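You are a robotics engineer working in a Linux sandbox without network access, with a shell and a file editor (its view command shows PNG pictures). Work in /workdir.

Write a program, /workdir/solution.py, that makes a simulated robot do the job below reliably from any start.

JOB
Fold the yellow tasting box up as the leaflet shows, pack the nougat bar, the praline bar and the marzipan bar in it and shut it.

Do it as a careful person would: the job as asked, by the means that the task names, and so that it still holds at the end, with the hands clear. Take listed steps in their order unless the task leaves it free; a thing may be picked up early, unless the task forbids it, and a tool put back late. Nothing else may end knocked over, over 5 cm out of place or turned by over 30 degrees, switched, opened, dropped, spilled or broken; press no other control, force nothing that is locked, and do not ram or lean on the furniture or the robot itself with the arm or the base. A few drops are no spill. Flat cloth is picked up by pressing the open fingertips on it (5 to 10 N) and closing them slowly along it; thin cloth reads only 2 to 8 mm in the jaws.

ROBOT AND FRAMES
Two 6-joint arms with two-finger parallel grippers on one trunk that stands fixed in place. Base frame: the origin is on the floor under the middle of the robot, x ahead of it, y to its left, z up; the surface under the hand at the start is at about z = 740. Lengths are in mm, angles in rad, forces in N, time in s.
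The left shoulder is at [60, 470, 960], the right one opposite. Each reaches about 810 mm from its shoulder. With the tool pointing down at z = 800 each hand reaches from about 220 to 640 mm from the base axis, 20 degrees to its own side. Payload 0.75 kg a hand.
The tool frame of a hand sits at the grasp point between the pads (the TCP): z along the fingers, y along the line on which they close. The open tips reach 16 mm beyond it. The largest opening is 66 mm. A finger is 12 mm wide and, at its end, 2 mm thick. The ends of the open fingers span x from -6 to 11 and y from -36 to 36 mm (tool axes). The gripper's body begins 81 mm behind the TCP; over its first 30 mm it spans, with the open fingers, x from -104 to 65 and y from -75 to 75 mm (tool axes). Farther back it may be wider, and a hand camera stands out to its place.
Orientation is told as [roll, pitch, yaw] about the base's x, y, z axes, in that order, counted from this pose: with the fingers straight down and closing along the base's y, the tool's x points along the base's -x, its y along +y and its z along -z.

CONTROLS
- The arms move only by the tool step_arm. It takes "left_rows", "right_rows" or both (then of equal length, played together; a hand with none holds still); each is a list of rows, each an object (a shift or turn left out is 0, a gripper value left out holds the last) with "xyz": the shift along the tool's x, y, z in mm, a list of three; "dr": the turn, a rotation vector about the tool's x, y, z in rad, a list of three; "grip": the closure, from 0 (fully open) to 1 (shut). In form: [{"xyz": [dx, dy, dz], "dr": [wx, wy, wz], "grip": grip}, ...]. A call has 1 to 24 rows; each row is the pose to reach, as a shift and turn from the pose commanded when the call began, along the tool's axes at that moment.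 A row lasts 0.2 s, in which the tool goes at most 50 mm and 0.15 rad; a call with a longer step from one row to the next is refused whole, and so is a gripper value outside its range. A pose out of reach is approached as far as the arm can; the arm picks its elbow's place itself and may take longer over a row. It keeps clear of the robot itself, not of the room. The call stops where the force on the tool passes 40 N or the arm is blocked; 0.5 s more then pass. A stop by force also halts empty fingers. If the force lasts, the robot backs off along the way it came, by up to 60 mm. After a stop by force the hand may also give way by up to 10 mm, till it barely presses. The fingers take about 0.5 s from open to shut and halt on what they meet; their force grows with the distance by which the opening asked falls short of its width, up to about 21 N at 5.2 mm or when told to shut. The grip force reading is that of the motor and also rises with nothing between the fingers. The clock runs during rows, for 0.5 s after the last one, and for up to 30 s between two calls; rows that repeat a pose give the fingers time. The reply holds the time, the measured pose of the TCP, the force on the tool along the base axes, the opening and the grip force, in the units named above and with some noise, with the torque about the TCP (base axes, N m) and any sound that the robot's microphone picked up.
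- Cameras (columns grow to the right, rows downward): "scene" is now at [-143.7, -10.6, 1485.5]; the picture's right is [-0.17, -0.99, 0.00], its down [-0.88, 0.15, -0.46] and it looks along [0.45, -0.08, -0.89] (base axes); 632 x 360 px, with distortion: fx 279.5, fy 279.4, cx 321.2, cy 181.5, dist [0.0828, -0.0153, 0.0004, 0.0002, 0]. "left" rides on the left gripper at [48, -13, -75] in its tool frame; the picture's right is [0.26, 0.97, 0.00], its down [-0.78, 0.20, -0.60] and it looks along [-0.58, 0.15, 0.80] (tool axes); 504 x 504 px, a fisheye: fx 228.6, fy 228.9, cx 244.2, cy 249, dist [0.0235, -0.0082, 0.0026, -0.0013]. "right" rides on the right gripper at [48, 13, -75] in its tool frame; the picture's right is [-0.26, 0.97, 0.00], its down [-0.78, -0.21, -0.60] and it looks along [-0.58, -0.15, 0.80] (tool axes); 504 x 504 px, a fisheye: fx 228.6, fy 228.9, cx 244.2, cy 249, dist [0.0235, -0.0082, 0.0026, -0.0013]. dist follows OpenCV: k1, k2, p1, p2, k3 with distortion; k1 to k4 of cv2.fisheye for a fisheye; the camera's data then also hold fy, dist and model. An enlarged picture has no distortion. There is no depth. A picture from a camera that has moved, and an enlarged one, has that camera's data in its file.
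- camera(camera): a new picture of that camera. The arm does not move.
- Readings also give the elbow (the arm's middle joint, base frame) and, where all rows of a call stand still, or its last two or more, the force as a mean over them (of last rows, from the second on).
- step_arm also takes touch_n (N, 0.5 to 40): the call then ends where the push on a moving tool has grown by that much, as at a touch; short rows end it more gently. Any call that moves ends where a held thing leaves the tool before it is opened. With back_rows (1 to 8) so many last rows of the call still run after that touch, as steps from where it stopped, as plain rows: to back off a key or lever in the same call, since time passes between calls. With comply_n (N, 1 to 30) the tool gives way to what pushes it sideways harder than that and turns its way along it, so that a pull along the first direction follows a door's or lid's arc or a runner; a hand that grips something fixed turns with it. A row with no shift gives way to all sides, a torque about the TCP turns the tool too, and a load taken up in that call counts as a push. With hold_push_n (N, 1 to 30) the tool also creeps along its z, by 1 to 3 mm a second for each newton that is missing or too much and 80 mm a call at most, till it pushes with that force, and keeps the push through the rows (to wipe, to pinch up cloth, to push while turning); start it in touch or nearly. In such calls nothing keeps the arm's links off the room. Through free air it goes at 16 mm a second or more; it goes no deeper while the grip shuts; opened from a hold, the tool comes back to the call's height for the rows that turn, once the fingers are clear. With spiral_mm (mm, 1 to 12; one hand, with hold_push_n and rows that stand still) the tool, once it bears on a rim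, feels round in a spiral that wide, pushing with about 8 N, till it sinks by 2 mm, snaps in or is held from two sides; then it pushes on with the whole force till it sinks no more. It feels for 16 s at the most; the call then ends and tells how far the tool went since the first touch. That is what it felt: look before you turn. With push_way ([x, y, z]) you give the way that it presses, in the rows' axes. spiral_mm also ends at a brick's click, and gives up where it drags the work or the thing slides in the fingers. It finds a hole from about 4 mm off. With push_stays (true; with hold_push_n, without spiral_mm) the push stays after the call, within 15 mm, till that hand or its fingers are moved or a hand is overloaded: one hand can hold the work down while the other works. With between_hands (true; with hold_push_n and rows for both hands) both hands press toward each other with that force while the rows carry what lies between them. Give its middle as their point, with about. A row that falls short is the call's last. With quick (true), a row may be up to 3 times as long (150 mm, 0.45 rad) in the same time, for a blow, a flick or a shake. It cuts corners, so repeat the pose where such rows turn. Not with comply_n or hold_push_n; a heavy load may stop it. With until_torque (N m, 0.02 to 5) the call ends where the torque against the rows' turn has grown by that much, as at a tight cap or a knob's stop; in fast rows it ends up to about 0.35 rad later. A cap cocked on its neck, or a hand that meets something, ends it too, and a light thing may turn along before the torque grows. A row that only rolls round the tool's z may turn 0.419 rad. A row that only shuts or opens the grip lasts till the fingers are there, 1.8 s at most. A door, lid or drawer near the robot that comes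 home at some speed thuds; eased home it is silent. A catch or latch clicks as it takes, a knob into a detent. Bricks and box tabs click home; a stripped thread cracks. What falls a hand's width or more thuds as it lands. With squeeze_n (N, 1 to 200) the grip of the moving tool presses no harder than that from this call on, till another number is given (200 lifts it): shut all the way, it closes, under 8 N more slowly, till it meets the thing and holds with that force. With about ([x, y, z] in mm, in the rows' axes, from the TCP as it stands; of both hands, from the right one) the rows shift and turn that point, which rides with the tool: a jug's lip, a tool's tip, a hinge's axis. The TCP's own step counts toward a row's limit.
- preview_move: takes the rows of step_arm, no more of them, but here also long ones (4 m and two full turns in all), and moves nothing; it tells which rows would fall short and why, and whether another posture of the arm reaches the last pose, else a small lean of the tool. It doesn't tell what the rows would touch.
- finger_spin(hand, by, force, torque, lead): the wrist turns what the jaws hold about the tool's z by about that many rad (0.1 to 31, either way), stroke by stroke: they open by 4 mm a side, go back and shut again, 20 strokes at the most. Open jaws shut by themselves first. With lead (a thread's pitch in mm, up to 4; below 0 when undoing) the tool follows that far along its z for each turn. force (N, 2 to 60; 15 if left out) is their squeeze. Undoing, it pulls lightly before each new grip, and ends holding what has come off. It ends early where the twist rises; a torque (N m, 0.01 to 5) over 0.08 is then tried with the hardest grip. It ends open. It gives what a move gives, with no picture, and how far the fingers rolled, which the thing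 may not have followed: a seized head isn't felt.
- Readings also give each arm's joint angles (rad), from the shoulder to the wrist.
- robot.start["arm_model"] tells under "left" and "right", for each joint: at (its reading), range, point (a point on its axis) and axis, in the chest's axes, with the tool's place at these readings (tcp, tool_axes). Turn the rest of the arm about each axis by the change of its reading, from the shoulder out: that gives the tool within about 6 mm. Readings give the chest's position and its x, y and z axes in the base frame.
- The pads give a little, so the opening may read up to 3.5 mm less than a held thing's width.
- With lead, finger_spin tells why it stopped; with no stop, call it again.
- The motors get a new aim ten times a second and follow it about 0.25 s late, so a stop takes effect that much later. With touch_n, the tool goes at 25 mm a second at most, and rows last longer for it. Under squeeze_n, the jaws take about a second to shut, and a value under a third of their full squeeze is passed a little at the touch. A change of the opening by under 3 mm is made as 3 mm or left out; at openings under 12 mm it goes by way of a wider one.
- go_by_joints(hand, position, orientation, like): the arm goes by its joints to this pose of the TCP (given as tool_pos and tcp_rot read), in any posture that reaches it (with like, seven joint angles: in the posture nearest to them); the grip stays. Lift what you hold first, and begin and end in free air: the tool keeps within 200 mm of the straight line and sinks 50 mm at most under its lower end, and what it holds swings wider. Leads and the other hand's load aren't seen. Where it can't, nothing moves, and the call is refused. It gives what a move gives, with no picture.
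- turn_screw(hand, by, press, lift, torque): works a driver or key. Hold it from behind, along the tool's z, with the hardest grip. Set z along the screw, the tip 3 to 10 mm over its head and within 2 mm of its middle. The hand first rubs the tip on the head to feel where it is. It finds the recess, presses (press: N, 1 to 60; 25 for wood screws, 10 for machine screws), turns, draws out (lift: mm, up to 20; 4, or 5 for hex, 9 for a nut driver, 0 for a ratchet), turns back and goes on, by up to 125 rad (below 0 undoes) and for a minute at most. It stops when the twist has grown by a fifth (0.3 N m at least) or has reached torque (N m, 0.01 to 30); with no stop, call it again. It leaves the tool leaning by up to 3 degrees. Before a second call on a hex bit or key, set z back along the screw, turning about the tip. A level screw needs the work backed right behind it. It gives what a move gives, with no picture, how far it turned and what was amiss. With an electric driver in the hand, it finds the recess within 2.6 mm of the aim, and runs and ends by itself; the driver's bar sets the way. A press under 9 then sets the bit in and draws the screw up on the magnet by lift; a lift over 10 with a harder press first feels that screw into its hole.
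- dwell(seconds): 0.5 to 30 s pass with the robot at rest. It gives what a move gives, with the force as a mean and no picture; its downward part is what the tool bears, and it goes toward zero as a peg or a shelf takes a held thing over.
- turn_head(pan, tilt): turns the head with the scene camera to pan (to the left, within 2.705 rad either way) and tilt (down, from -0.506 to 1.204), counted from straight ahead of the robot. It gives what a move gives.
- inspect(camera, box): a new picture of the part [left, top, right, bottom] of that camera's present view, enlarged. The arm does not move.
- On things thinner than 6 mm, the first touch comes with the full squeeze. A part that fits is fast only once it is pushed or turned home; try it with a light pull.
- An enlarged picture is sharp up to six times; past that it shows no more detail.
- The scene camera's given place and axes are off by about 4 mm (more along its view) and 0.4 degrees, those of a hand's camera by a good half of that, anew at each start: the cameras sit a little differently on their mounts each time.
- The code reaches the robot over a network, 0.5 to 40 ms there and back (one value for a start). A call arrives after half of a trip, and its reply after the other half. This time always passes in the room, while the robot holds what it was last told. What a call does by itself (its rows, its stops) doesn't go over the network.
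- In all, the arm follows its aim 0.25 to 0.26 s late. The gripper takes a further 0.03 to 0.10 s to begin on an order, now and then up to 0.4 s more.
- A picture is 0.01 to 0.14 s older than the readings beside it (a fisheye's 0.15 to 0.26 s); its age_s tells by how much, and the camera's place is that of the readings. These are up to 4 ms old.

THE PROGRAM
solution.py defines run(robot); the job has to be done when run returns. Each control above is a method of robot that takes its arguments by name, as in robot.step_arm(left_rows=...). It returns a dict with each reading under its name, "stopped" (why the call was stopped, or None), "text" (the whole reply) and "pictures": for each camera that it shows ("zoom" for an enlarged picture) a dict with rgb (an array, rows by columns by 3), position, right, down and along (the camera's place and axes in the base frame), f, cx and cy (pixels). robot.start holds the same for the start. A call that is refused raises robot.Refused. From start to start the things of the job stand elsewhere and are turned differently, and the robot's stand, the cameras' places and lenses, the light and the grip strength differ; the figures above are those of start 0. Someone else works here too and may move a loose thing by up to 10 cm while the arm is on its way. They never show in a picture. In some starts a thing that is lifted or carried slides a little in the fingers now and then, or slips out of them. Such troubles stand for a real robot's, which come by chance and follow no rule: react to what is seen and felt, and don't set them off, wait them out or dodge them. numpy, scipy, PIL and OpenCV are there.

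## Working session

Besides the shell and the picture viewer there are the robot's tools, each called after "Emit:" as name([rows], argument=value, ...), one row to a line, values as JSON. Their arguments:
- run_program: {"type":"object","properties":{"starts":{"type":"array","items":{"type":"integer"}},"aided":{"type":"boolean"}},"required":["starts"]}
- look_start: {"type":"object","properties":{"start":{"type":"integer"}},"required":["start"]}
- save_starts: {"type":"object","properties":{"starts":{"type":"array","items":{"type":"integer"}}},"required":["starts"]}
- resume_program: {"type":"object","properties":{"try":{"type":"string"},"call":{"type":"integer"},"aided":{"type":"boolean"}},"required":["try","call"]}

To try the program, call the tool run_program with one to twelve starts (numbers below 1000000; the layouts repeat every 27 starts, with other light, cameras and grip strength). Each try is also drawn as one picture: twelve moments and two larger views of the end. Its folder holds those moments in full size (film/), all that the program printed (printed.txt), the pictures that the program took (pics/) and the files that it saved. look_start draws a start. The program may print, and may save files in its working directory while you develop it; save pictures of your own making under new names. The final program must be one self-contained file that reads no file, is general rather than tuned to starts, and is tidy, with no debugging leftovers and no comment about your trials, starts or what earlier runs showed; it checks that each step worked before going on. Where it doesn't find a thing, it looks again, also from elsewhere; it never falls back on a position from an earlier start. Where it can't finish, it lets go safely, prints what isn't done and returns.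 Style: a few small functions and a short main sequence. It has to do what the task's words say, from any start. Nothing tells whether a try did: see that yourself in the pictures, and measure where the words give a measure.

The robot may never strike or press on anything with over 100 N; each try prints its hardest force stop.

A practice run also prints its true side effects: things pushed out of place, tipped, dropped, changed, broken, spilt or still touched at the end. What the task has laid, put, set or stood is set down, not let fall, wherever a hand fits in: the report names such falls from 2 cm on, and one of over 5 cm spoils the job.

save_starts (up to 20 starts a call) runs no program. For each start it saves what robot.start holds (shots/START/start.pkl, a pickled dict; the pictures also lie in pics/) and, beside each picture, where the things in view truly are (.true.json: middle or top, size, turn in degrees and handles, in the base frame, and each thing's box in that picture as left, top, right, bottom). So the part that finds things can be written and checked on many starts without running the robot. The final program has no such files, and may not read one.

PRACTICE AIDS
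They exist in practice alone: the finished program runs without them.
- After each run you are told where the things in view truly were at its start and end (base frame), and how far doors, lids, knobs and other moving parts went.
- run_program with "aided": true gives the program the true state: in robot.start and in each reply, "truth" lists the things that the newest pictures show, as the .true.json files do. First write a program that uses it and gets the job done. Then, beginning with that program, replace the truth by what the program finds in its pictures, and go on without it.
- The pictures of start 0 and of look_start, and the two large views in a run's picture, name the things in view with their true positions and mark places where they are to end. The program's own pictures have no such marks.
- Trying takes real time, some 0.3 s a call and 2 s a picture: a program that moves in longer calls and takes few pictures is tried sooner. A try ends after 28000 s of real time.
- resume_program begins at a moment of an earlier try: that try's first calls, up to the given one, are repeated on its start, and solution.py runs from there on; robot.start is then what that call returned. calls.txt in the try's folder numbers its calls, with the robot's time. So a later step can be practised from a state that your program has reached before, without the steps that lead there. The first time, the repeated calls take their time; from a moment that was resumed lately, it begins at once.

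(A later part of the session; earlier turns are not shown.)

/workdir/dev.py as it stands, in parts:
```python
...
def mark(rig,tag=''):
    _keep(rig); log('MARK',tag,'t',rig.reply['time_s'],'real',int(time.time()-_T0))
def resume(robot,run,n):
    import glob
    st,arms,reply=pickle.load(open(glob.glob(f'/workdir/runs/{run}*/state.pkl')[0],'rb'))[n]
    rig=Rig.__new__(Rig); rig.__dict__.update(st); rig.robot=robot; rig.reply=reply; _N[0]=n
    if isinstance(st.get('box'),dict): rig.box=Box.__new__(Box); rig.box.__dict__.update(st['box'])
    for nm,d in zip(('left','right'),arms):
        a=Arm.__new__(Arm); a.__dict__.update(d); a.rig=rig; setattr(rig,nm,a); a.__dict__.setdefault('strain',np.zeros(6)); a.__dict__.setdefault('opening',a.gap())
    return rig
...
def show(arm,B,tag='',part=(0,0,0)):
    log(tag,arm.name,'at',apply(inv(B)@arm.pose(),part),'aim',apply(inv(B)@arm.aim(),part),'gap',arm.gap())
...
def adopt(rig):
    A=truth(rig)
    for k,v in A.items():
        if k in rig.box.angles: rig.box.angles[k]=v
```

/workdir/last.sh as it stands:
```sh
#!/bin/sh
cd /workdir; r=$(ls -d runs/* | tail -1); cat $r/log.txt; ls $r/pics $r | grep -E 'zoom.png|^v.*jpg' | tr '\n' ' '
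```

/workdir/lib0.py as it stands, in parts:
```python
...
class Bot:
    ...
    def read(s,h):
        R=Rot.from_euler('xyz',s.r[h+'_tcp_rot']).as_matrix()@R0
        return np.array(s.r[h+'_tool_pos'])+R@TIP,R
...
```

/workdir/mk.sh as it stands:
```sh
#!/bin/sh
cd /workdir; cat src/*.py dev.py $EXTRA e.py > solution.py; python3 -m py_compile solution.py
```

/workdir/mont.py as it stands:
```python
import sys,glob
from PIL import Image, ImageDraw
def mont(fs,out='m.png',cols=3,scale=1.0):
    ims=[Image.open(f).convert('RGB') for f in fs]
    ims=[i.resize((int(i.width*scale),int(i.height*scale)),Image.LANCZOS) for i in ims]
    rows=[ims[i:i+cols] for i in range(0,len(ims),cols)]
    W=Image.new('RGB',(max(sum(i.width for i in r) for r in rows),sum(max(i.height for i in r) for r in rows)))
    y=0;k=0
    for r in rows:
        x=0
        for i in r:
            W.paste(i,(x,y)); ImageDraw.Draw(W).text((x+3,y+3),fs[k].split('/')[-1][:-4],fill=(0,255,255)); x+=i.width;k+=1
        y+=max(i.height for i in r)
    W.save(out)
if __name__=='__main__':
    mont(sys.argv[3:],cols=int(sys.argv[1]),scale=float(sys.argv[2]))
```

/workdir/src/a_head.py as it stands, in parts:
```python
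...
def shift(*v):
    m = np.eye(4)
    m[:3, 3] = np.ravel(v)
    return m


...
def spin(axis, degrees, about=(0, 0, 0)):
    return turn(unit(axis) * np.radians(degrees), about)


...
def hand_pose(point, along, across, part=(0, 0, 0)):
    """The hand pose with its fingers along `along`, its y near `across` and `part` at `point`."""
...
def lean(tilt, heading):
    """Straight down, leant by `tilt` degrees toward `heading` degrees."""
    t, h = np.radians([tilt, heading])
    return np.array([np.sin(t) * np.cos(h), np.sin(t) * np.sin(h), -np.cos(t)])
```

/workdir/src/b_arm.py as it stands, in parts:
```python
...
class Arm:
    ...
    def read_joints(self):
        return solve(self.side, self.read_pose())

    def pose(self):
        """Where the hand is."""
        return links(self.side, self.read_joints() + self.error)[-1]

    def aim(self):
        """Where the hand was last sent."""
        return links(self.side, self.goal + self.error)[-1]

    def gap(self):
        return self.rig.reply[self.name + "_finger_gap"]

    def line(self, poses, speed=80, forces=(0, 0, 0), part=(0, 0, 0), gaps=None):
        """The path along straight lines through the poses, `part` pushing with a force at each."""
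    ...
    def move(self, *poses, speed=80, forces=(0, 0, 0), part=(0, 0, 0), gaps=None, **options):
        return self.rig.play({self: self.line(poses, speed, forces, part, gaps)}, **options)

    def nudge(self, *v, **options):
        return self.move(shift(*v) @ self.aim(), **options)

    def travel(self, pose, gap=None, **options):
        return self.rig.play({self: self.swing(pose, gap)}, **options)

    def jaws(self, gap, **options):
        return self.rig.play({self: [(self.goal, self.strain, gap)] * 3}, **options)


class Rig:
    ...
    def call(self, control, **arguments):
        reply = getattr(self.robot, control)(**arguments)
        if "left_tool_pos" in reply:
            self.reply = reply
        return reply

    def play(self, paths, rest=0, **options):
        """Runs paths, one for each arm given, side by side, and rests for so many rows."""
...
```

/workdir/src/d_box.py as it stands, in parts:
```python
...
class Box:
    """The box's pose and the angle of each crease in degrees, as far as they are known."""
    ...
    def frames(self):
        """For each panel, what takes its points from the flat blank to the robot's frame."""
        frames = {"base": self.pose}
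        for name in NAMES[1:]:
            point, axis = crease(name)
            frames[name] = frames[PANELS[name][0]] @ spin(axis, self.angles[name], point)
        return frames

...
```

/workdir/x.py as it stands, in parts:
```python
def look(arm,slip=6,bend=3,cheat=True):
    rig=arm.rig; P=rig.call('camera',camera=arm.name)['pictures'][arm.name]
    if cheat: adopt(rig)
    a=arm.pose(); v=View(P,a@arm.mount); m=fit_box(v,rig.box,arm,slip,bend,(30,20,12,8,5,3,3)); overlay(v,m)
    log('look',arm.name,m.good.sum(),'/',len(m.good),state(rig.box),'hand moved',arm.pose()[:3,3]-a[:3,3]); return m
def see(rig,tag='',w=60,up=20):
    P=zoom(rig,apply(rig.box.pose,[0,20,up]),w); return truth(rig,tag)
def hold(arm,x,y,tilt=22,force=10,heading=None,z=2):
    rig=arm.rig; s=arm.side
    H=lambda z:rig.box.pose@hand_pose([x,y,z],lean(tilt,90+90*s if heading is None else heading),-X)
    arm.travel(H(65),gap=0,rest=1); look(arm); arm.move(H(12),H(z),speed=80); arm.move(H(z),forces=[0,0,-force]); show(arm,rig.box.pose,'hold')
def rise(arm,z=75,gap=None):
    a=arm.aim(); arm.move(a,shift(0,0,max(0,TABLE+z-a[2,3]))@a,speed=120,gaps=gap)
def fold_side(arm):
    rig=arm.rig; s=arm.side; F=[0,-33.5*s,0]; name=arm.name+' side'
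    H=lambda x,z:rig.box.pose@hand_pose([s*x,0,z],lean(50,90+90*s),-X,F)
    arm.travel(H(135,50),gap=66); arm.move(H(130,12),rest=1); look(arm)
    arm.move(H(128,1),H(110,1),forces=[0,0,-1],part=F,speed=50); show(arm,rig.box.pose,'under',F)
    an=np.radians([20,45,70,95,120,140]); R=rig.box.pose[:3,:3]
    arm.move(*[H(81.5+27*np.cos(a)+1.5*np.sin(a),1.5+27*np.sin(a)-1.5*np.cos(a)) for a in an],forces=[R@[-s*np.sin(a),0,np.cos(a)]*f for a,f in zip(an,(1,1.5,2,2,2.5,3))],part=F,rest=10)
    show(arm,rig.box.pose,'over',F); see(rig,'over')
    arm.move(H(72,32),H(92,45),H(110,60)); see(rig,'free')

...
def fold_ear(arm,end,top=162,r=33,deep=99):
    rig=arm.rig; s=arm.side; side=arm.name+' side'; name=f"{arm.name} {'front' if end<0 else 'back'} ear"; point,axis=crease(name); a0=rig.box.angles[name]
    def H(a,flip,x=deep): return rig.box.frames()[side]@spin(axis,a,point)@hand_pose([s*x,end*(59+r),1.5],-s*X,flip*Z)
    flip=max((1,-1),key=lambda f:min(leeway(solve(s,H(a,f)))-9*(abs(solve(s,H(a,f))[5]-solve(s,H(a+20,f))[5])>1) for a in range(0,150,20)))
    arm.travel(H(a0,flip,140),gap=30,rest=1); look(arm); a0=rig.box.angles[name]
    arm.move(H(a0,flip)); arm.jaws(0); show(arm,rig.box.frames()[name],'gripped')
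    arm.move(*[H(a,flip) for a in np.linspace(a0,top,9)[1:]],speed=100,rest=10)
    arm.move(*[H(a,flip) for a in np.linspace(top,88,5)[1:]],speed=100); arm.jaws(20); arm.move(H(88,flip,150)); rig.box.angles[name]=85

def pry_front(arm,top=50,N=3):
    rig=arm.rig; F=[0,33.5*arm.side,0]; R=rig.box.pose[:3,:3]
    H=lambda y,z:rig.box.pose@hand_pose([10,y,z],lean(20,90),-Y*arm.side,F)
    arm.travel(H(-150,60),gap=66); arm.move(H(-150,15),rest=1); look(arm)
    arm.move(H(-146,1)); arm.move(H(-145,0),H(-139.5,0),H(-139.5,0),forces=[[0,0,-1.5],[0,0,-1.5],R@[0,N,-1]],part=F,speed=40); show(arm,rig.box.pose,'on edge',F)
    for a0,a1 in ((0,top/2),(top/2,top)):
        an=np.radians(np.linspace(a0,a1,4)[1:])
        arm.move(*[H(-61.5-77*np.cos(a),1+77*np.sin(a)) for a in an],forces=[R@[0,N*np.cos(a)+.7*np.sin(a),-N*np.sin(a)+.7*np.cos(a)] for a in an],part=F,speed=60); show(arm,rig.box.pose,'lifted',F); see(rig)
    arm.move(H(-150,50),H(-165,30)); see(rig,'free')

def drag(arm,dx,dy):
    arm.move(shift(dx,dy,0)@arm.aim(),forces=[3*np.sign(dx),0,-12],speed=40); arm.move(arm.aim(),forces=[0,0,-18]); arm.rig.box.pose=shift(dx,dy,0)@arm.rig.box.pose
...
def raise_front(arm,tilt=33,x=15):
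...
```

```bash
cd /workdir; ./last.sh | cut -c1-260
```

```text
#219   TRUE  423,14,-102 LBE=87 IW=2 LS=74 WT=22 FW=48 RFE=87 LFE=87 RBE=85
#219 look right 169 / 254 426,14,-103 FW=48 WT=22 RS=66 RFE=86 RBE=85 LS=74 LFE=87 LBE=86 hand moved [-1.4 -0.   0. ]
#220 roll right at [ 23.8 -47.5  44.1] aim [ 25. -53.  44.] gap 37.4
#221   TRUE  423,14,-102 WT=38 IW=5 LBE=87 FW=98 LS=72 RFE=115 LFE=122 RS=69 RBE=85
#222 roll right at [ 23.5 -40.6  43. ] aim [ 25.  -49.5  27.5] gap 31.2
#223   TRUE  423,14,-102 WT=53 IW=14 LBE=87 FW=102 LS=72 RFE=141 LFE=141 RS=71 RBE=85
#224 roll right at [ 23.4 -36.4  45.5] aim [ 25. -53.  20.] gap 23.3
#225   TRUE  423,14,-102 IW=16 WT=54 LBE=87 FW=102 LS=72 RFE=143 LFE=142 RS=72 RBE=85
#226 pinch right at [ 23.5 -33.6  46.8] aim [ 25.  -58.2  18. ] gap 0.0
#227   TRUE  423,14,-102 IW=17 LBE=87 WT=68 LS=72 FW=89 RFE=133 LFE=132 RS=72 RBE=85
#229   TRUE open 423,14,-102 IW=11 WT=62 LBE=87 LS=75 FW=99 RFE=139 LFE=139 RS=75 RBE=85
#232   TRUE free 423,14,-102 LBE=87 LS=74 LFE=87 RFE=87 RS=71 FW=57 RBE=85 WT=35 IW=5
#232 MARK  t 293.1 real 33
v219.jpg 262_zoom.png 268_zoom.png 270_zoom.png 272_zoom.png 274_zoom.png 277_zoom.png 280_zoom.png 
```

```bash
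cd /workdir; r=runs/029_start9; python3 mont.py 2 1 $r/pics/268_zoom.png $r/pics/272_zoom.png $r/pics/280_zoom.png $r/v219.jpg
```

```text
(no output)
```

View /workdir/m.png

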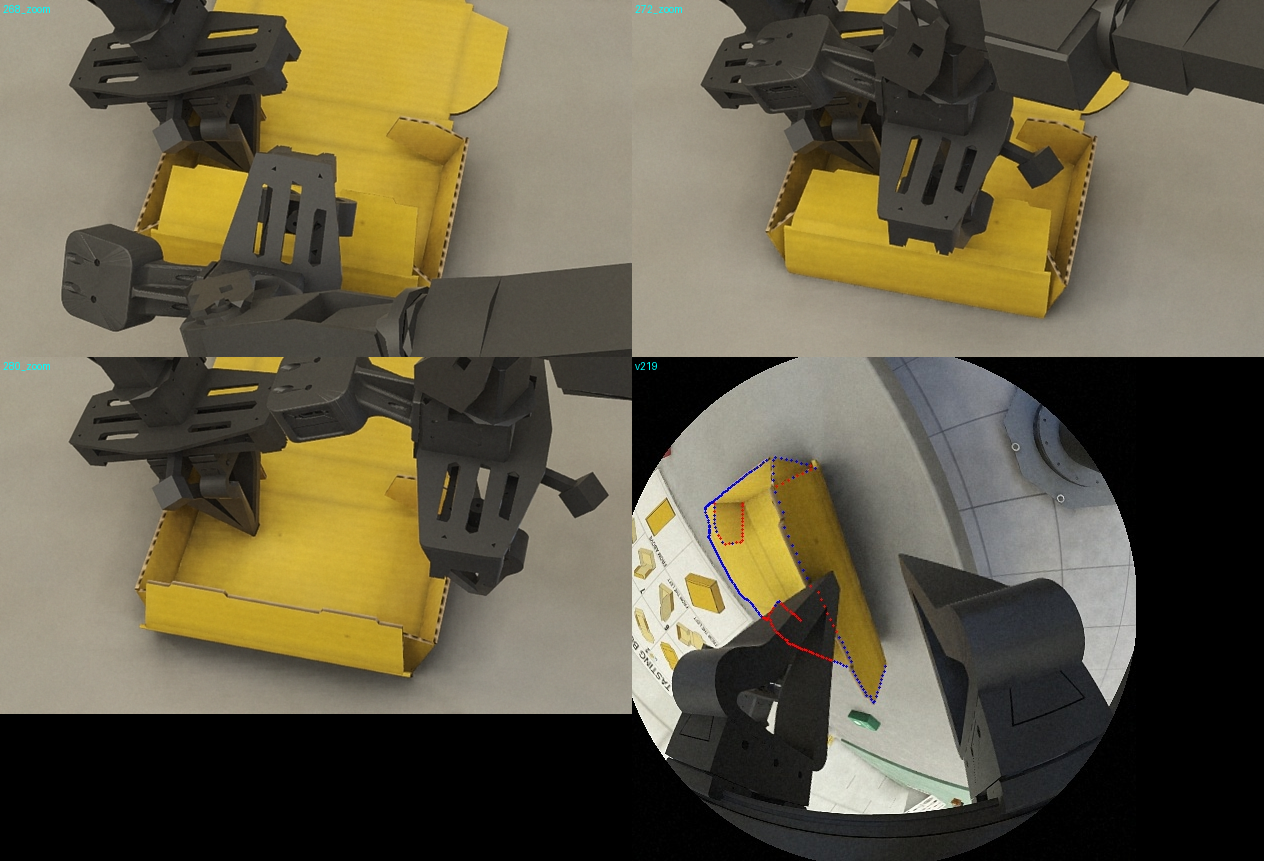

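```bash
cd /workdir
cat >> x.py <<'E'
TRIM=np.array([0.06,0.025,0.02,0.1,0.04,0.05])
def track(arm,poses,gaps,speed=50,each=None):
    trim=np.zeros(6)
    for i,(p,g) in enumerate(zip(poses,gaps)):
        arm.strain=arm.strain-trim; path=arm.line([p],speed,gaps=g); arm.strain=arm.strain+trim
        arm.rig.play({arm:[(q,s+trim,o) for q,s,o in path]})
        if each: each(i)
        new=np.clip(trim+0.7*(arm.goal-arm.read_joints()),-TRIM,TRIM); arm.strain=arm.strain-trim+new; trim=new
def roll_front(arm,x=25):
    rig=arm.rig; R=rig.box.pose[:3,:3]
    H=lambda y,z,g:rig.box.pose@hand_pose([x,y,z],-Z,-Y*arm.side,[0,-g/2*arm.side,0])
    rise(arm,90); arm.travel(H(-112,95,32),gap=32); arm.move(H(-112,58,32),rest=1); look(arm)
    W=[(-85,60,32),(-65,62,32),(-53,62,32),(-46,58,32),(-41,53,32),(-38,47,32),(-37,41,32),(-37,35,32),(-37,30,30),(-39,25,27),(-42,21,23),(-48,19,16),(-53,18,10),(-58,18,0)]
    def each(i):
        show(arm,rig.box.pose,'A',[0,-arm.gap()/2*arm.side,0])
        if i>1: see(rig)
    track(arm,[H(*w) for w in W],[w[2] for w in W],each=each)
    arm.move(arm.aim(),gaps=30,rest=2); see(rig,'open'); rise(arm,90); arm.nudge(0,-90,0); see(rig,'free')
E
cat > e.py <<'E'
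def experiment(robot):
    rig=resume(robot,'027',215); L,R=rig.left,rig.right
    roll_front(R); mark(rig)
E
EXTRA="x.py" ./mk.sh; sed -n 1,8p runs/029_start9/calls.txt | cut -c1-200;  tail -18 runs/029_start9/calls.txt | cut -c1-200 | head -6
```

```text
1 1.1 s turn_head
2 3.8 s step_arm
3 8.0 s step_arm
4 8.0 s camera
5 9.3 s step_arm
6 10.0 s step_arm
7 10.7 s step_arm
8 11.5 s step_arm
215 274.7 s inspect
216 275.8 s step_arm
217 277.3 s step_arm
218 278.7 s step_arm
219 278.7 s camera
220 280.8 s step_arm
```

Emit:
resume_program(try="027_start9", call=215, aided=true)

```text
start 9: the program ran to its end; ended at 288 s after 21 calls; force stops 1, the hardest at 46 N; side effects: tasting is still touched; tasting inner is still touched; picture: runs/030_start9/film.png
truly, at the start (base frame, mm): yellow tasting box middle [389.0, -120.0, 741.0], turned -88.0 degrees; nougat bar middle [434.0, -333.0, 750.0], turned 38.0 degrees; yellow tasting box inside top [391.0, -120.0, 743.0], turned -88.0 degrees; praline bar middle [618.0, -309.0, 750.0], turned 114.0 degrees; marzipan bar middle [544.0, 343.0, 750.0], turned -80.0 degrees; yellow tasting box left front ear middle [305.0, -23.0, 741.0], turned to 0.0 degrees (shut 90.0, open 0.0); yellow tasting box right side middle [393.0, -220.0, 741.0], turned to 0.0 degrees (shut 90.0, open 0.0); yellow tasting box left side middle [386.0, -20.0, 741.0], turned to 0.0 degrees (shut 90.0, open 0.0); yellow tasting box right back ear middle [472.0, -217.0, 741.0], turned to 0.0 degrees (shut 90.0, open 0.0); yellow tasting box right front ear middle [312.0, -222.0, 741.0], turned to 0.0 degrees (shut 90.0, open 0.0); yellow tasting box wall top middle [287.0, -123.0, 741.0], turned to -0.0 degrees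 (shut 90.0, open 0.0); yellow tasting box front wall middle [309.0, -123.0, 741.0], turned to -0.0 degrees (shut 90.0, open 0.0); yellow tasting box inner wall middle [266.0, -124.0, 741.0], turned to -0.0 degrees (shut 90.0, open 0.0); yellow tasting box right lid wing middle [550.0, -205.0, 741.0], turned to 0.0 degrees (shut 90.0, open 0.0); yellow tasting box left back ear middle [465.0, -17.0, 741.0], turned to 0.0 degrees (shut 90.0, open 0.0); yellow tasting box back wall middle [470.0, -117.0, 741.0], turned to -0.0 degrees (shut 90.0, open 0.0)
truly, at the end (base frame, mm): yellow tasting box middle [423.0, 14.0, 741.0], turned -102.0 degrees; nougat bar middle [434.0, -333.0, 750.0], turned 38.0 degrees; yellow tasting box inside top [425.0, 13.0, 743.0], turned -102.0 degrees; praline bar middle [618.0, -309.0, 750.0], turned 114.0 degrees; marzipan bar middle [544.0, 343.0, 750.0], turned -80.0 degrees; yellow tasting box inner wall middle [391.0, 21.0, 784.0], turned to 22.2 degrees (shut 90.0, open 0.0); yellow tasting box wall top middle [371.0, 25.0, 780.0], turned to 52.4 degrees (shut 90.0, open 0.0); yellow tasting box left back ear middle [495.0, 65.0, 765.0], turned to 86.7 degrees (shut 90.0, open 0.0); yellow tasting box front wall middle [365.0, 26.0, 760.0], turned to 98.4 degrees (shut 90.0, open 0.0); yellow tasting box left side middle [441.0, 98.0, 760.0], turned to 74.7 degrees (shut 90.0, open 0.0); yellow tasting box right front ear middle [366.0, -46.0, 764.0], turned to 132.1 degrees (shut 90.0, open 0.0); yellow tasting box back wall middle [501.0, -3.0, 742.0], turned to 0.1 degrees (shut 90.0, open 0.0); yellow tasting box left front ear middle [395.0, 91.0, 764.0], turned to 130.4 degrees (shut 90.0, open 0.0); yellow tasting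 box right side middle [404.0, -71.0, 759.0], turned to 73.8 degrees (shut 90.0, open 0.0); yellow tasting box right back ear middle [468.0, -64.0, 765.0], turned to 84.7 degrees (shut 90.0, open 0.0); yellow tasting box lid middle [575.0, -19.0, 742.0], turned to -0.1 degrees (shut 90.0, open 0.0)
truly, parts that move: yellow tasting box left front ear turns from 90 (shut) to 0 (open) degrees: 0 at the start, 0 to 130.4 on the way, 130.4 at the end; yellow tasting box right side turns from 90 (shut) to 0 (open) degrees: 0 at the start, 0 to 73.8 on the way, 73.8 at the end; yellow tasting box left side turns from 90 (shut) to 0 (open) degrees: 0 at the start, 0 to 74.7 on the way, 74.7 at the end; yellow tasting box right back ear turns from 90 (shut) to 0 (open) degrees: 0 at the start, 0 to 84.7 on the way, 84.7 at the end; yellow tasting box right front ear turns from 90 (shut) to 0 (open) degrees: 0 at the start, 0 to 132.1 on the way, 132.1 at the end; yellow tasting box wall top turns from 90 (shut) to 0 (open) degrees: -0 at the start, -0 to 55 on the way, 52.4 at the end; yellow tasting box front wall turns from 90 (shut) to 0 (open) degrees: -0 at the start, -0 to 98.9 on the way, 98.4 at the end; yellow tasting box inner wall turns from 90 (shut) to 0 (open) degrees: -0 at the start, -0 to 22.2 on the way, 22.2 at the end
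```

```bash
cd /workdir; ./last.sh | cut -c1-200
```

```text
#219   TRUE  423,14,-102 LBE=87 IW=2 LS=74 WT=22 FW=48 LFE=87 RFE=87 RBE=85
#219 look right 134 / 300 427,14,-103 FW=48 WT=22 RS=67 RFE=86 RBE=85 LS=74 LFE=87 LBE=87 hand moved [-2.6 -0.3 -1.1]
#220 A right at [ 25.8 -84.   59.7] aim [ 25.  -84.6  60. ] gap 32.9
#221 A right at [ 25.6 -63.8  59. ] aim [ 25.  -64.6  62. ] gap 32.8
#222 A right at [ 25.3 -55.1  60. ] aim [ 25.  -52.6  62. ] gap 32.8
#223   TRUE  423,14,-102 IW=4 LBE=87 WT=36 LS=74 FW=85 RFE=90 LFE=88 RS=68 RBE=85
#224 A right at [ 24.1 -47.6  59.6] aim [ 25.  -45.6  58. ] gap 32.8
#225   TRUE  423,14,-102 IW=4 LBE=87 WT=36 LS=74 FW=91 RFE=101 LFE=99 RS=68 RBE=85
#226 A right at [ 22.7 -39.9  56.5] aim [ 25.  -40.6  53. ] gap 32.8
#227   TRUE  423,14,-102 IW=6 WT=42 LBE=87 LS=74 FW=96 RFE=111 LFE=111 RS=69 RBE=85
#228 A right at [ 22.4 -35.3  51.1] aim [ 25.  -37.7  47. ] gap 32.6
#229   TRUE  423,14,-102 IW=10 WT=51 LBE=87 LS=74 FW=97 RFE=120 LFE=118 RS=72 RBE=85
#230 A right at [ 22.4 -33.5  48.6] aim [ 25.  -36.6  41. ] gap 32.8
#231   TRUE  423,14,-102 IW=12 WT=54 LBE=87 FW=98 LS=73 RFE=125 LFE=125 RS=73 RBE=85
#232 A right at [ 22.4 -32.2  46.8] aim [ 25.  -36.7  35. ] gap 32.5
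#233   TRUE  423,14,-102 WT=54 IW=16 LBE=87 FW=99 LS=74 RFE=131 LFE=128 RS=73 RBE=85
#234 A right at [ 22.5 -32.1  46.1] aim [ 25.  -37.3  30. ] gap 29.4
#235   TRUE  423,14,-102 WT=55 IW=16 LBE=87 FW=99 LS=74 RFE=132 LFE=130 RS=73 RBE=85
#236 EXC [('experiment', 662), ('roll_front', 658), ('track', 647), ('play', 257)] Trouble('a move fell short: stopped in row 1 (right hand): the force on the tool passed its limit at 46 N (the readin
v219.jpg 262_zoom.png 270_zoom.png 272_zoom.png 274_zoom.png 276_zoom.png 278_zoom.png 280_zoom.png 282_zoom.png 
```

```bash
cd /workdir
for r in 017 018 019 020 021 022; do echo "== $r"; grep -vE 'look|TXT' runs/${r}_start9/log.txt | cut -c1-150 | head -32; done; sed -n '/^def experiment/,$p' runs/017_start9/solution.py;  sed -n '/^def experiment/,$p' runs/019_start9/solution.py
```

```text
== 017
#37  left at [-102.5   -2.9   14.4] aim [-104.   -0.   12.] gap 0.0
#38  left at [-95.2   3.8   5.2] aim [-104.    0.  -12.] gap 0.0
#39 TRUTH  BOX [412.0, -21.0, 742.0] -96.0 tilt 0
#47 down right at [124.6   2.5   0.9] aim [126.   -0.   -1.5] gap 66.0
#47 MARK ready t 52.0 real 18
#49 pushed right at [118.    5.1   0.9] aim [109.   0.  -1.] gap 66.0
#50 TRUTH  BOX [413.0, -21.0, 742.0] -96.0 tilt 0
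#51 4 right at [117.8   4.6  10.1] aim [109.    0.   14.3] gap 66.0
#52 TRUTH  BOX [413.0, -21.0, 745.0] -96.0 tilt 3; left side=2.6; back wall=0.8
#53 10 right at [116.3   4.4  28.8] aim [106.6   0.   34.2] gap 66.0
#54 TRUTH  BOX [413.0, -20.0, 752.0] -96.0 tilt 8; left side=7.7; right side=1.1; back wall=2.1; front wall=1.1
#55 15 right at [113.    4.5  44.9] aim [103.    0.   50.4] gap 66.0
#56 TRUTH  BOX [413.0, -19.0, 759.0] -96.0 tilt 12; left side=12.1; right side=2.6; back wall=3.1; front wall=1.5
#57 off right at [133.7   2.8  58.6] aim [132.8   3.1  60.4] gap 66.0
#58 TRUTH  BOX [413.0, -21.0, 742.0] -96.0 tilt 0; right side=1.0; front wall=0.7; left lid wing=1.1
#58 MARK  t 57.7 real 30
#66 down right at [126.4   1.9   1.1] aim [126.    0.   -1.5] gap 66.0
#67 pushed right at [117.8   4.6   0.9] aim [109.  -0.  -1.] gap 66.0
#68 TRUTH  BOX [413.0, -21.0, 742.0] -96.0 tilt 0; right side=1.0; front wall=0.7
#69 4 right at [117.9   3.4   9.4] aim [109.    0.   14.3] gap 66.0
#70 TRUTH  BOX [413.0, -21.0, 745.0] -96.0 tilt 2; left side=2.3; right side=0.9; front wall=0.7
#71 10 right at [116.1   3.7  30.1] aim [106.6   0.   34.2] gap 66.0
#72 TRUTH  BOX [413.0, -20.0, 753.0] -96.0 tilt 8; left side=8.2; right side=0.9; back wall=2.1; front wall=1.1
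#74 25 right at [102.4   5.9  78. ] aim [91.6 -0.  81.7] gap 66.0
#75 TRUTH  BOX [415.0, -15.0, 772.0] -95.0 tilt 22; left side=21.6; right side=3.7; front wall=1.6; back wall=5.4
#76 off right at [122.5   3.1  91.7] aim [121.4   3.1  91.7] gap 66.0
#77 TRUTH  BOX [415.0, -22.0, 744.0] -95.0 tilt 2; left side=1.5; right side=0.9; front wall=0.6; left lid wing=1.4
#77 MARK  t 71.0 real 53
== 018
#48 TRUTH  BOX [412.0, -21.0, 742.0] -96.0 tilt 0
#50 45 right at [ 61.8   7.2 138.9] aim [ 53.6  -0.  136.1] gap 66.0
#51 TRUTH  BOX [417.0, 1.0, 796.0] -95.0 tilt 42; left side=41.5; right side=9.3; front wall=3.1; back wall=11.7
#53 33 right at [ 87.1   8.2 106.6] aim [ 78.7   0.  105. ] gap 66.0
#54 TRUTH  BOX [417.0, -9.0, 783.0] -95.0 tilt 31; left side=30.6; right side=5.5; front wall=3.2; back wall=7.0
#56 off right at [126.4   2.4  92.3] aim [126.    2.6  94.1] gap 66.0
#57 TRUTH  BOX [416.0, -21.0, 747.0] -95.0 tilt 4; left side=4.2; right side=1.0; front wall=0.9; left lid wing=2.1
#57 MARK  t 60.3 real 30
#58 10 s right at [127.    1.7  92. ] aim [126.    2.6  94.1] gap 66.0
#59 TRUTH  BOX [416.0, -21.0, 747.0] -95.0 tilt 4; left side=4.2; right side=1.0; front wall=0.9; left lid wing=2.1
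== 019
#58 TRUTH  BOX [416.0, -21.0, 747.0] -95.0 tilt 4; left side=4.2; right side=1.0; front wall=0.9; left lid wing=2.1
#60 under right at [106.    1.5   2.9] aim [105.  -0.   3.] gap 66.0
#61 TRUTH  BOX [416.0, -21.0, 747.0] -95.0 tilt 4; left side=4.2; right side=1.0; front wall=0.9
#63 held right at [105.7   1.9   2.9] aim [105.  -0.   3.] gap 66.0
#64 TRUTH  BOX [415.0, -20.0, 742.0] -96.0 tilt 1; right side=10.6; left side=11.7; front wall=0.9
#64 MARK  t 67.7 real 27
#64 TRUTH  BOX [415.0, -20.0, 742.0] -96.0 tilt 1; right side=10.6; left side=11.7; front wall=0.9
#65 60 right at [104.1   2.5  15.2] aim [96.3  0.  24.1] gap 66.0
#66 TRUTH  BOX [416.0, -22.0, 744.0] -96.0 tilt 2; right side=24.9; left side=11.7; front wall=0.9
#67 released right at [110.9  -0.6   2.8] aim [108.4  -0.    3.8] gap 66.0
#68 TRUTH  BOX [417.0, -22.0, 741.0] -96.0 tilt 0; right side=13.0; left side=11.7; front wall=0.9
#69 90 right at [92.   4.9 23.7] aim [83.  -0.  28.5] gap 66.0
#70 TRUTH  BOX [420.0, -20.0, 741.0] -94.0 tilt 0; right side=64.7; left side=11.7; front wall=0.9
#71 released right at [110.3   0.1   3. ] aim [108.4  -0.    3.8] gap 66.0
#72 TRUTH  BOX [420.0, -20.0, 741.0] -95.0 tilt 0; right side=30.9; left side=11.7; front wall=0.9
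#73 115 right at [77.8  4.7 23.6] aim [71.4 -0.  26.6] gap 66.0
#74 TRUTH  BOX [420.0, -20.0, 741.0] -94.0 tilt 0; right side=99.7; left side=11.7; front wall=0.9
#76 released right at [110.    0.9   3.1] aim [108.4  -0.    3.8] gap 66.0
#77 TRUTH  BOX [420.0, -20.0, 741.0] -95.0 tilt 0; right side=48.9; left side=11.7; front wall=0.9
#78 140 right at [67.8  6.3 19.7] aim [61.8 -0.  20. ] gap 66.0
#79 TRUTH  BOX [420.0, -20.0, 741.0] -95.0 tilt 0; right side=131.0; left side=11.7; front wall=0.6
#80 released right at [109.7   0.4   3.8] aim [108.4  -0.    3.8] gap 66.0
#81 TRUTH  BOX [420.0, -20.0, 741.0] -95.0 tilt 0; right side=65.8; left side=11.7; front wall=0.6
#82 165 right at [60.2  8.6 17. ] aim [55.8  0.   9.9] gap 65.8
#83 TRUTH  BOX [424.0, -16.0, 741.0] -94.0 tilt 0; right side=141.7; left side=11.7; right back ear=-12.8; right front ear=-12.8
#84 released right at [110.    0.4   3.4] aim [108.4  -0.    3.8] gap 66.0
#85 TRUTH  BOX [424.0, -16.0, 741.0] -94.0 tilt 0; right side=72.2; left side=11.7; right front ear=-4.7; right back ear=-4.7
#85 MARK  t 89.3 real 64
== 020
#86 TRUTH  BOX [424.0, -16.0, 741.0] -94.0 tilt 0; right side=72.2; left side=11.7; right front ear=-4.7; right back ear=-4.7
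#87 hold right at [65.7  4.7 19.5] aim [61.8 -0.  20. ] gap 66.0
#88 TRUTH  BOX [424.0, -16.0, 741.0] -94.0 tilt 0; right side=136.1; left side=11.7; right back ear=-4.9; right front ear=-4.9
#89 held right at [65.5  4.9 19.5] aim [61.8 -0.  20. ] gap 66.0
#90 TRUTH  BOX [424.0, -16.0, 741.0] -94.0 tilt 0; right side=136.6; left side=11.7; right back ear=-6.2; right front ear=-6.2
#91 released right at [101.9   0.1  20.1] aim [100.   -0.   21.2] gap 66.0
#92 TRUTH  BOX [424.0, -16.0, 741.0] -94.0 tilt 0; right side=78.7; left side=11.7; right back ear=-5.6; right front ear=-5.6
#98 cycled right at [102.3   2.   20.1] aim [100.   -0.   21.2] gap 66.0
#99 TRUTH  BOX [424.0, -16.0, 741.0] -94.0 tilt 0; right side=78.9; left side=11.7; right back ear=-5.2; right front ear=-5.2
#101  experiment(robot)
         ~~~~~~~~~~^^^^^^^
  File "solution.py", line 473, in experiment
    arc(50,150); R.move(H(52,0)); see('press 0'); arc(150,50); see('released')
                 ~~~~~~^^^^^^^^^
  File "solution.py", line 182, in move
    return self.rig.play({self: self.line(poses, speed)}, **options)
           ~~~~~~~~~~~~~^^^^^^^^^^^^^^^^^^^^^^^^^^^^^^^^^^^^^^^^^^^^
  File "solution.py", line 234, in play
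    raise Trouble(f"a move fell short: {reply['stopped'] or 'out of reach'}")
<run_path>.Trouble: a move fell short: stopped in row 2 (right hand): the force on the tool passed its limit at 40 N (the readings are from after the 

== 021
#86   TRUE  424,-16,-94 RS=72 LS=12 RFE=-5 RBE=-5
#87 MARK ears t 90.7 real 2
#89   TRUE  424,-16,-94 LS=12 RFE=-5 RS=72 RBE=-5
#90 swept right at [ 97.9 -29.   -6.7] aim [ 98. -30.  -4.] gap 43.9
#91   TRUE swept 442,-1,-91 RFE=2 RS=88 LS=12 RBE=-5
#92 pinched right at [ 97.  -27.4   2.8] aim [ 98. -28.   3.] gap 0.0
#93   TRUE pinched 442,-1,-91 RFE=2 RS=72 LS=12 RBE=-5
#96   TRUE free 442,-1,-91 LS=12 RFE=2 RS=72 RBE=-5
#96 MARK  t 102.6 real 23
#98   TRUE  442,-1,-91 LS=12 RBE=-5 RS=72 RFE=2
#99 swept right at [110.2  58.  -22. ] aim [98. 30. -4.] gap 43.1
#100   TRUE swept 425,-10,-101 RBE=36 LS=12 RS=96 BW=-2
#101 pinched right at [102.   38.2  -0.8] aim [98. 28.  3.] gap 0.0
#102   TRUE pinched 421,-7,-103 RBE=101 RS=92 LS=12
#105   TRUE free 421,-7,-103 RBE=54 LS=12 RS=72 RFE=2
#105 MARK  t 113.3 real 43
#110   TRUE  420,-4,-103 RBE=54 RS=72 LS=12 RFE=2
#112 hold right at [37.9  2.9  5.3] aim [35.  0.  2.] gap 0.0
#115   TRUE  418,-7,-103 RS=72 LS=12 RBE=54 RFE=2
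#116 under left at [-114.5    2.7    3.6] aim [-110.   -0.    1.] gap 65.9
#117 over left at [-60.2  -3.5  22.5] aim [-61.8  -0.   20. ] gap 66.0
#118   TRUE over 417,-9,-103 RS=72 LS=140 RBE=54 LBE=-12 LFE=-13 RFE=2
#120   TRUE free 417,-9,-103 RS=72 RBE=54 LS=76 RFE=2
#120 MARK left side t 136.0 real 72
== 022
#90   TRUE  424,-16,-94 LS=12 RFE=-5 RS=72 RBE=-5
#91 (88, -12) right at [101.1 -84.7 -11.4] aim [ 98. -88. -12.] gap 44.5
#92   TRUE  423,-17,-94 RFE=-5 LS=12 RS=72 RBE=-5
#93 (88, 0) right at [ 97.6 -84.8  -1. ] aim [ 98. -88.  -0.] gap 43.9
#94   TRUE  423,-17,-94 RFE=4 LS=12 RS=82 RBE=-5
#95 (88, 10) right at [ 96.6 -86.1   7.6] aim [ 98. -88.  10.] gap 43.8
#96   TRUE  423,-17,-94 RFE=11 LS=12 RS=93 RBE=-5
#97 (84, 20) right at [ 95.9 -84.8  14.2] aim [ 98. -84.  20.] gap 43.2
#98   TRUE  423,-17,-94 RFE=17 LS=12 RS=100 RBE=-5
#99 (78, 28) right at [ 94.5 -82.7  19.7] aim [ 98. -78.  28.] gap 42.7
#100   TRUE  426,-15,-95 tilt 1 RFE=18 LS=12 RS=107 FW=-4 WT=2 RBE=-5
#101 (60, 33) right at [ 92.7 -66.3  26.8] aim [ 98. -60.  33.] gap 43.2
#102   TRUE  440,-6,-92 tilt 1 RFE=18 LS=12 FW=-4 RS=108 WT=2 RBE=-5
def experiment(robot):
    rig=resume(robot,'012',33); L,R=rig.left,rig.right; B=rig.box
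    F=[0,-33.5,0]
    def see(tag):
        show(R,B,tag,F); rig.call('camera',camera='scene'); return truth(rig)
    H=lambda x,z:B@hand_pose([x,0,z],lean(18,180),-X,F)
    rig.play({L:L.line([shift(0,0,60)@L.aim()],100),R:R.line([shift(0,0,40)@R.aim()],100)})
    G=lambda z:B@hand_pose([-104,0,z],lean(18,20),X)
    L.travel(G(60),rest=1); look0(L,B); L.move(G(12),rest=1); show(L,B); L.move(G(-12),speed=30); show(L,B)
    rig.call('camera',camera='scene'); B=tb(rig)
    R.travel(H(126,20),rest=1); look0(R,B); R.move(H(126,6)); down(R,B,F,step=1.5); mark(rig,'ready'); zoom(rig,B[:3,3],55)
    for top in (15,25,40,60):
        R.move(H(109,-1),speed=30); see('pushed')
        arc=lambda a:H(-81.5+191*np.cos(np.radians(a)),1+191*np.sin(np.radians(a)))
        last=0
        for a in (4,10,15,25,40,60):
            if a>top: break
            R.move(*[arc(b) for b in np.linspace(last,a,4)[1:]],speed=50); last=a
            if a in(4,10,top): A=see(a)
        R.nudge(0,-30,10); A=see('off'); mark(rig)
        if A.get('left side',0)>1: break
        R.move(H(130,20),rest=1); look0(R,B); R.move(H(126,6)); down(R,B,F,step=1.5)
        if top==25: break

def experiment(robot):
    rig=resume(robot,'018',57); L,R=rig.left,rig.right
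    rig.call('camera',camera='scene'); B=tb(rig)
    F=[0,-33.5,0]
    def see(tag):
        show(R,B,tag,F); rig.call('camera',camera='right'); return truth(rig)
    H=lambda x,z,t=50:B@hand_pose([x,0,z],lean(t,180),-X,F)
    R.travel(H(140,60),rest=1); R.move(H(135,25),H(130,3),H(105,3),rest=1); see('under'); zoom(rig,B[:3,3],65)
    G=lambda x,z:B@hand_pose([x,0,z],lean(18,20),X)
    L.move(G(-104,40),G(-45,40),G(-45,-10),speed=80); see('held'); mark(rig)
    B=tb(rig)
    P=lambda a,r=27:H(81.5+r*np.cos(np.radians(a))+1.5*np.sin(np.radians(a)),1.5+r*np.sin(np.radians(a))-1.5*np.cos(np.radians(a)))
    for top in (60,90,115,140,165):
        R.move(*[P(a) for a in np.linspace(10,top,8)],speed=60); see(top)
        if top==115: zoom(rig,B[:3,3],65)
        R.move(*[P(a) for a in np.linspace(top,8,8)],speed=100); see('released')
    mark(rig); zoom(rig,B[:3,3],65)
```

```bash
cd /workdir; sed -n '/^def experiment/,$p' runs/021_start9/solution.py | head -8; grep -n "def tb" -A4 runs/021_start9/solution.py; grep -n "mount" runs/021_start9/solution.py | tail -5
```

```text
def experiment(robot):
    rig=resume(robot,'019',85); L,R=rig.left,rig.right
    rig.box=Box(shift(424,-16,740)@spin(Z,-94)); rig.box.angles.update({'right side':72,'left side':12})
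    look(R); R.nudge(0,-10,60)
    mark(rig,'ears'); fold_ear(R,-1); mark(rig); fold_ear(R,1); mark(rig)
    rise(L); L.travel(rig.box.pose@hand_pose([-150,0,80],lean(30,0),-X)); hold(R,35,0); fold_side(L); mark(rig,'left side')
331:        view = inv(mount)
339:        mount = shift(step) @ mount
340:    return mount, w.mean()
495:            view.pose = arm.pose() @ arm.mount
566:    a=arm.pose(); v=View(P,a@arm.mount); m=fit_box(v,rig.box,arm,slip,bend,(30,20,12,8,5,3,3)); overlay(v,m)
```

```bash
cd /workdir; cat > e.py <<'E'
def experiment(robot):
    rig=resume(robot,'019',85); L,R=rig.left,rig.right
    rig.box=Box(shift(424,-16,740)@spin(Z,-94)); rig.box.angles.update({'right side':72,'left side':12})
    look(R); B=rig.box.pose; F=[0,-33.5,0]; Rm=B[:3,:3]
    L.move(shift(0,0,10)@L.aim(),forces=[0,0,-18])
    H=lambda x,z:B@hand_pose([x,0,z],lean(50,180),-X,F)
    P=lambda a,r=27:H(81.5+r*np.cos(a)+1.5*np.sin(a),1.5+r*np.sin(a)-1.5*np.cos(a))
    for top,f,T in ((140,3,10),(140,3,20),(140,3,30),(140,3,60),(145,5,30)):
        an=np.radians([70,95,120,top])
        R.move(*[P(a) for a in an],forces=[Rm@[-np.sin(a),0,np.cos(a)]*k for a,k in zip(an,(1,2,2.5,f))],part=F,rest=2); show(R,B,'over',F); see(rig,'over')
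        for t in range(0,T,30): rig.call('dwell',seconds=min(30,T-t))
        see(rig,f'held {T}')
        R.move(*[P(a) for a in np.radians([120,95,70,55])]); see(rig,'free')
    rig.call('dwell',seconds=30); see(rig,'later')
E
EXTRA="x.py" ./mk.sh
```

```text
(no output)
```

Emit:
resume_program(try="019_start9", call=85, aided=true)

```text
start 9: the program ran to its end; ended at 290 s after 35 calls; force stops 0; side effects: tasting is still touched; picture: runs/031_start9/film.png
truly, at the start (base frame, mm): yellow tasting box middle [389.0, -120.0, 741.0], turned -88.0 degrees; nougat bar middle [434.0, -333.0, 750.0], turned 38.0 degrees; yellow tasting box inside top [391.0, -120.0, 743.0], turned -88.0 degrees; praline bar middle [618.0, -309.0, 750.0], turned 114.0 degrees; marzipan bar middle [544.0, 343.0, 750.0], turned -80.0 degrees; yellow tasting box left front ear middle [305.0, -23.0, 741.0], turned to 0.0 degrees (shut 90.0, open 0.0); yellow tasting box right side middle [393.0, -220.0, 741.0], turned to 0.0 degrees (shut 90.0, open 0.0); yellow tasting box left side middle [386.0, -20.0, 741.0], turned to 0.0 degrees (shut 90.0, open 0.0); yellow tasting box right back ear middle [472.0, -217.0, 741.0], turned to 0.0 degrees (shut 90.0, open 0.0); yellow tasting box right front ear middle [312.0, -222.0, 741.0], turned to 0.0 degrees (shut 90.0, open 0.0); yellow tasting box wall top middle [287.0, -123.0, 741.0], turned to -0.0 degrees (shut 90.0, open 0.0); yellow tasting box front wall middle [309.0, -123.0, 741.0], turned to -0.0 degrees (shut 90.0, open 0.0); yellow tasting box inner wall middle [266.0, -124.0, 741.0], turned to -0.0 degrees (shut 90.0, open 0.0); yellow tasting box right lid wing middle [550.0, -205.0,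 741.0], turned to 0.0 degrees (shut 90.0, open 0.0); yellow tasting box left back ear middle [465.0, -17.0, 741.0], turned to 0.0 degrees (shut 90.0, open 0.0); yellow tasting box back wall middle [470.0, -117.0, 741.0], turned to -0.0 degrees (shut 90.0, open 0.0)
truly, at the end (base frame, mm): yellow tasting box middle [419.0, -7.0, 741.0], turned -93.0 degrees; nougat bar middle [434.0, -333.0, 750.0], turned 38.0 degrees; yellow tasting box inside top [421.0, -7.0, 743.0], turned -93.0 degrees; praline bar middle [618.0, -309.0, 750.0], turned 114.0 degrees; marzipan bar middle [544.0, 343.0, 750.0], turned -80.0 degrees; yellow tasting box right side middle [414.0, -91.0, 760.0], turned to 82.4 degrees (shut 90.0, open 0.0); yellow tasting box left side middle [424.0, 92.0, 745.0], turned to 11.7 degrees (shut 90.0, open 0.0); yellow tasting box right back ear middle [493.0, -97.0, 759.0], turned to -4.7 degrees (shut 90.0, open 0.0); yellow tasting box front wall middle [339.0, -3.0, 742.0], turned to 0.4 degrees (shut 90.0, open 0.0); yellow tasting box right front ear middle [333.0, -89.0, 759.0], turned to -4.7 degrees (shut 90.0, open 0.0); yellow tasting box back wall middle [499.0, -12.0, 742.0], turned to 0.1 degrees (shut 90.0, open 0.0); yellow tasting box left front ear middle [343.0, 96.0, 745.0], turned to 0.1 degrees (shut 90.0, open 0.0); yellow tasting box left back ear middle [504.0, 88.0, 745.0], turned to 0.2 degrees (shut 90.0, open 0.0); yellow tasting box wall top middle [317.0, -2.0, 742.0], turned to -0.0 degrees (shut 90.0, open 0.0); yellow tasting box inner wall middle [295.0, -1.0, 742.0], turned to -0.0 degrees (shut 90.0, open 0.0); yellow tasting box right lid wing middle [571.0, -106.0, 742.0], turned to 0.0 degrees (shut 90.0,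 open 0.0)
truly, parts that move: yellow tasting box left front ear turns from 90 (shut) to 0 (open) degrees: 0 at the start, 0 to 0.1 on the way, 0.1 at the end; yellow tasting box right side turns from 90 (shut) to 0 (open) degrees: 0 at the start, 0 to 139.9 on the way, 82.4 at the end; yellow tasting box left side turns from 90 (shut) to 0 (open) degrees: 0 at the start, 0 to 11.7 on the way, 11.7 at the end; yellow tasting box right back ear turns from 90 (shut) to 0 (open) degrees: 0 at the start, -13.9 to 0 on the way, -4.7 at the end; yellow tasting box right front ear turns from 90 (shut) to 0 (open) degrees: 0 at the start, -13.9 to 0 on the way, -4.7 at the end; yellow tasting box wall top turns from 90 (shut) to 0 (open) degrees: -0 at the start, -0 to -0 on the way, -0 at the end; yellow tasting box front wall turns from 90 (shut) to 0 (open) degrees: -0 at the start, -0 to 0.5 on the way, 0.4 at the end; yellow tasting box inner wall turns from 90 (shut) to 0 (open) degrees: -0 at the start, -0 to -0 on the way, -0 at the end
```

```bash
cd /workdir; ./last.sh | cut -c1-200
```

```text
#86   TRUE  424,-16,-94 RS=72 LS=12 RFE=-5 RBE=-5
#86 look right 298 / 379 424,-16,-95 RS=71 RFE=-5 RBE=-4 LS=13 hand moved [-0.8 -0.   0.8]
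#88 over right at [60.4 -4.1 19.5] aim [61.8 -0.  20. ] gap 65.8
#89   TRUE over 419,-11,-95 RS=138 LS=12 RBE=-9 RFE=-9
#91   TRUE held 10 419,-10,-94 RS=138 LS=12 RBE=-10 RFE=-10
#93   TRUE free 419,-10,-94 RS=80 LS=12 RBE=-5 RFE=-5
#94 over right at [59.6 -3.1 18.9] aim [61.8 -0.  20. ] gap 65.8
#95   TRUE over 419,-10,-94 RS=140 LS=12 RBE=-11 RFE=-11
#97   TRUE held 20 419,-9,-94 RS=140 LS=12 RBE=-14 RFE=-14
#99   TRUE free 419,-9,-94 RS=82 LS=12 RBE=-5 RFE=-5
#100 over right at [58.1 -3.6 20.8] aim [61.8 -0.  20. ] gap 65.8
#101   TRUE over 419,-9,-94 RS=136 LS=12 RBE=-6 RFE=-6
#103   TRUE held 30 419,-9,-94 RS=137 LS=12 RBE=-6 RFE=-6
#105   TRUE free 419,-9,-94 RS=82 LS=12 RBE=-6 RFE=-6
#106 over right at [59.5 -4.1 18.5] aim [61.8 -0.  20. ] gap 65.9
#107   TRUE over 419,-9,-94 RS=138 LS=12 RBE=-9 RFE=-9
#110   TRUE held 60 419,-8,-93 RS=138 LS=12 RBE=-10 RFE=-10
#112   TRUE free 419,-8,-93 RS=82 LS=12 RBE=-5 RFE=-5
#113 over right at [59.4 -3.7 17.3] aim [60.2 -0.  18.2] gap 65.8
#114   TRUE over 419,-8,-93 RS=139 LS=12 RBE=-10 RFE=-10
#116   TRUE held 30 419,-7,-93 RS=140 LS=12 RBE=-12 RFE=-12
#118   TRUE free 419,-7,-93 RS=82 LS=12 RBE=-5 RFE=-5
#120   TRUE later 419,-7,-93 RS=82 LS=12 RBE=-5 RFE=-5
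v086.jpg 110_zoom.png 113_zoom.png 115_zoom.png 117_zoom.png 120_zoom.png 122_zoom.png 124_zoom.png 127_zoom.png 129_zoom.png 131_zoom.png 136_zoom.png 138_zoom.png 140_zoom.png 143_zoom.png 145_zoom.
```

```bash
cd /workdir
python3 - <<'E'
s=open('x.py').read()
s=s.replace("show(arm,rig.box.pose,'over',F); see(rig,'over')","rig.call('dwell',seconds=15); show(arm,rig.box.pose,'over',F); see(rig,'over')")
s=s.replace("arm.move(H(a0,flip)); arm.jaws(0); show(arm,rig.box.frames()[name],'gripped')","arm.move(H(a0,flip)); arm.jaws(0); show(arm,rig.box.frames()[name],'gripped'); rig.box.angles[side]=87")
s=s.replace("rig.box.angles[name]=85\n","rig.box.angles[name]=85; rig.box.angles[side]=82\n")
s=s.replace("W=[(-85,60,32),(-65,62,32),(-53,62,32),(-46,58,32),(-41,53,32),(-38,47,32),(-37,41,32),(-37,35,32),(-37,30,30),(-39,25,27),(-42,21,23),(-48,19,16),(-53,18,10),(-58,18,0)]",
"W=[(-88,60,32),(-68,62,32),(-56,61,32),(-49,56,32),(-44,50,32),(-41,44,32),(-40,38,32),(-40,32,30),(-41,27,27),(-43,22,23),(-48,19,16),(-53,18,10),(-58,18,0)]")
s=s.replace("for a0,a1 in ((0,top/2),(top/2,top)):","for a0,a1 in ((0,top/2),):")
open('x.py','w').write(s)
E
cat > e.py <<'E'
def experiment(robot):
    rig=resume(robot,'031',120); L,R=rig.left,rig.right
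    rig.box.pose=shift(419,-7,740)@spin(Z,-93); adopt(rig) if 0 else None; rig.box.angles['right side']=82
    drag(L,-18,5); rise(R,90); rise(L,70); L.travel(rig.box.pose@hand_pose([-150,0,80],lean(30,0),-X)); hold(R,38,25,30,18); fold_side(L); mark(rig,'left side')
    fold_ear(L,-1); rise(L,90); fold_ear(L,1); rise(L,90); mark(rig)
    rise(R,90); R.nudge(0,-80,0); hold(L,-38,30,30,18); fold_ear(R,1); rise(R,90); fold_ear(R,-1); rise(R,90); mark(rig,'ears done')
    see(rig); drag(L,420-rig.box.pose[0,3],0); pry_front(R); mark(rig); raise_front(R); mark(rig,'raised'); roll_front(R); mark(rig)
E
EXTRA="x.py" ./mk.sh
```

```text
(no output)
```

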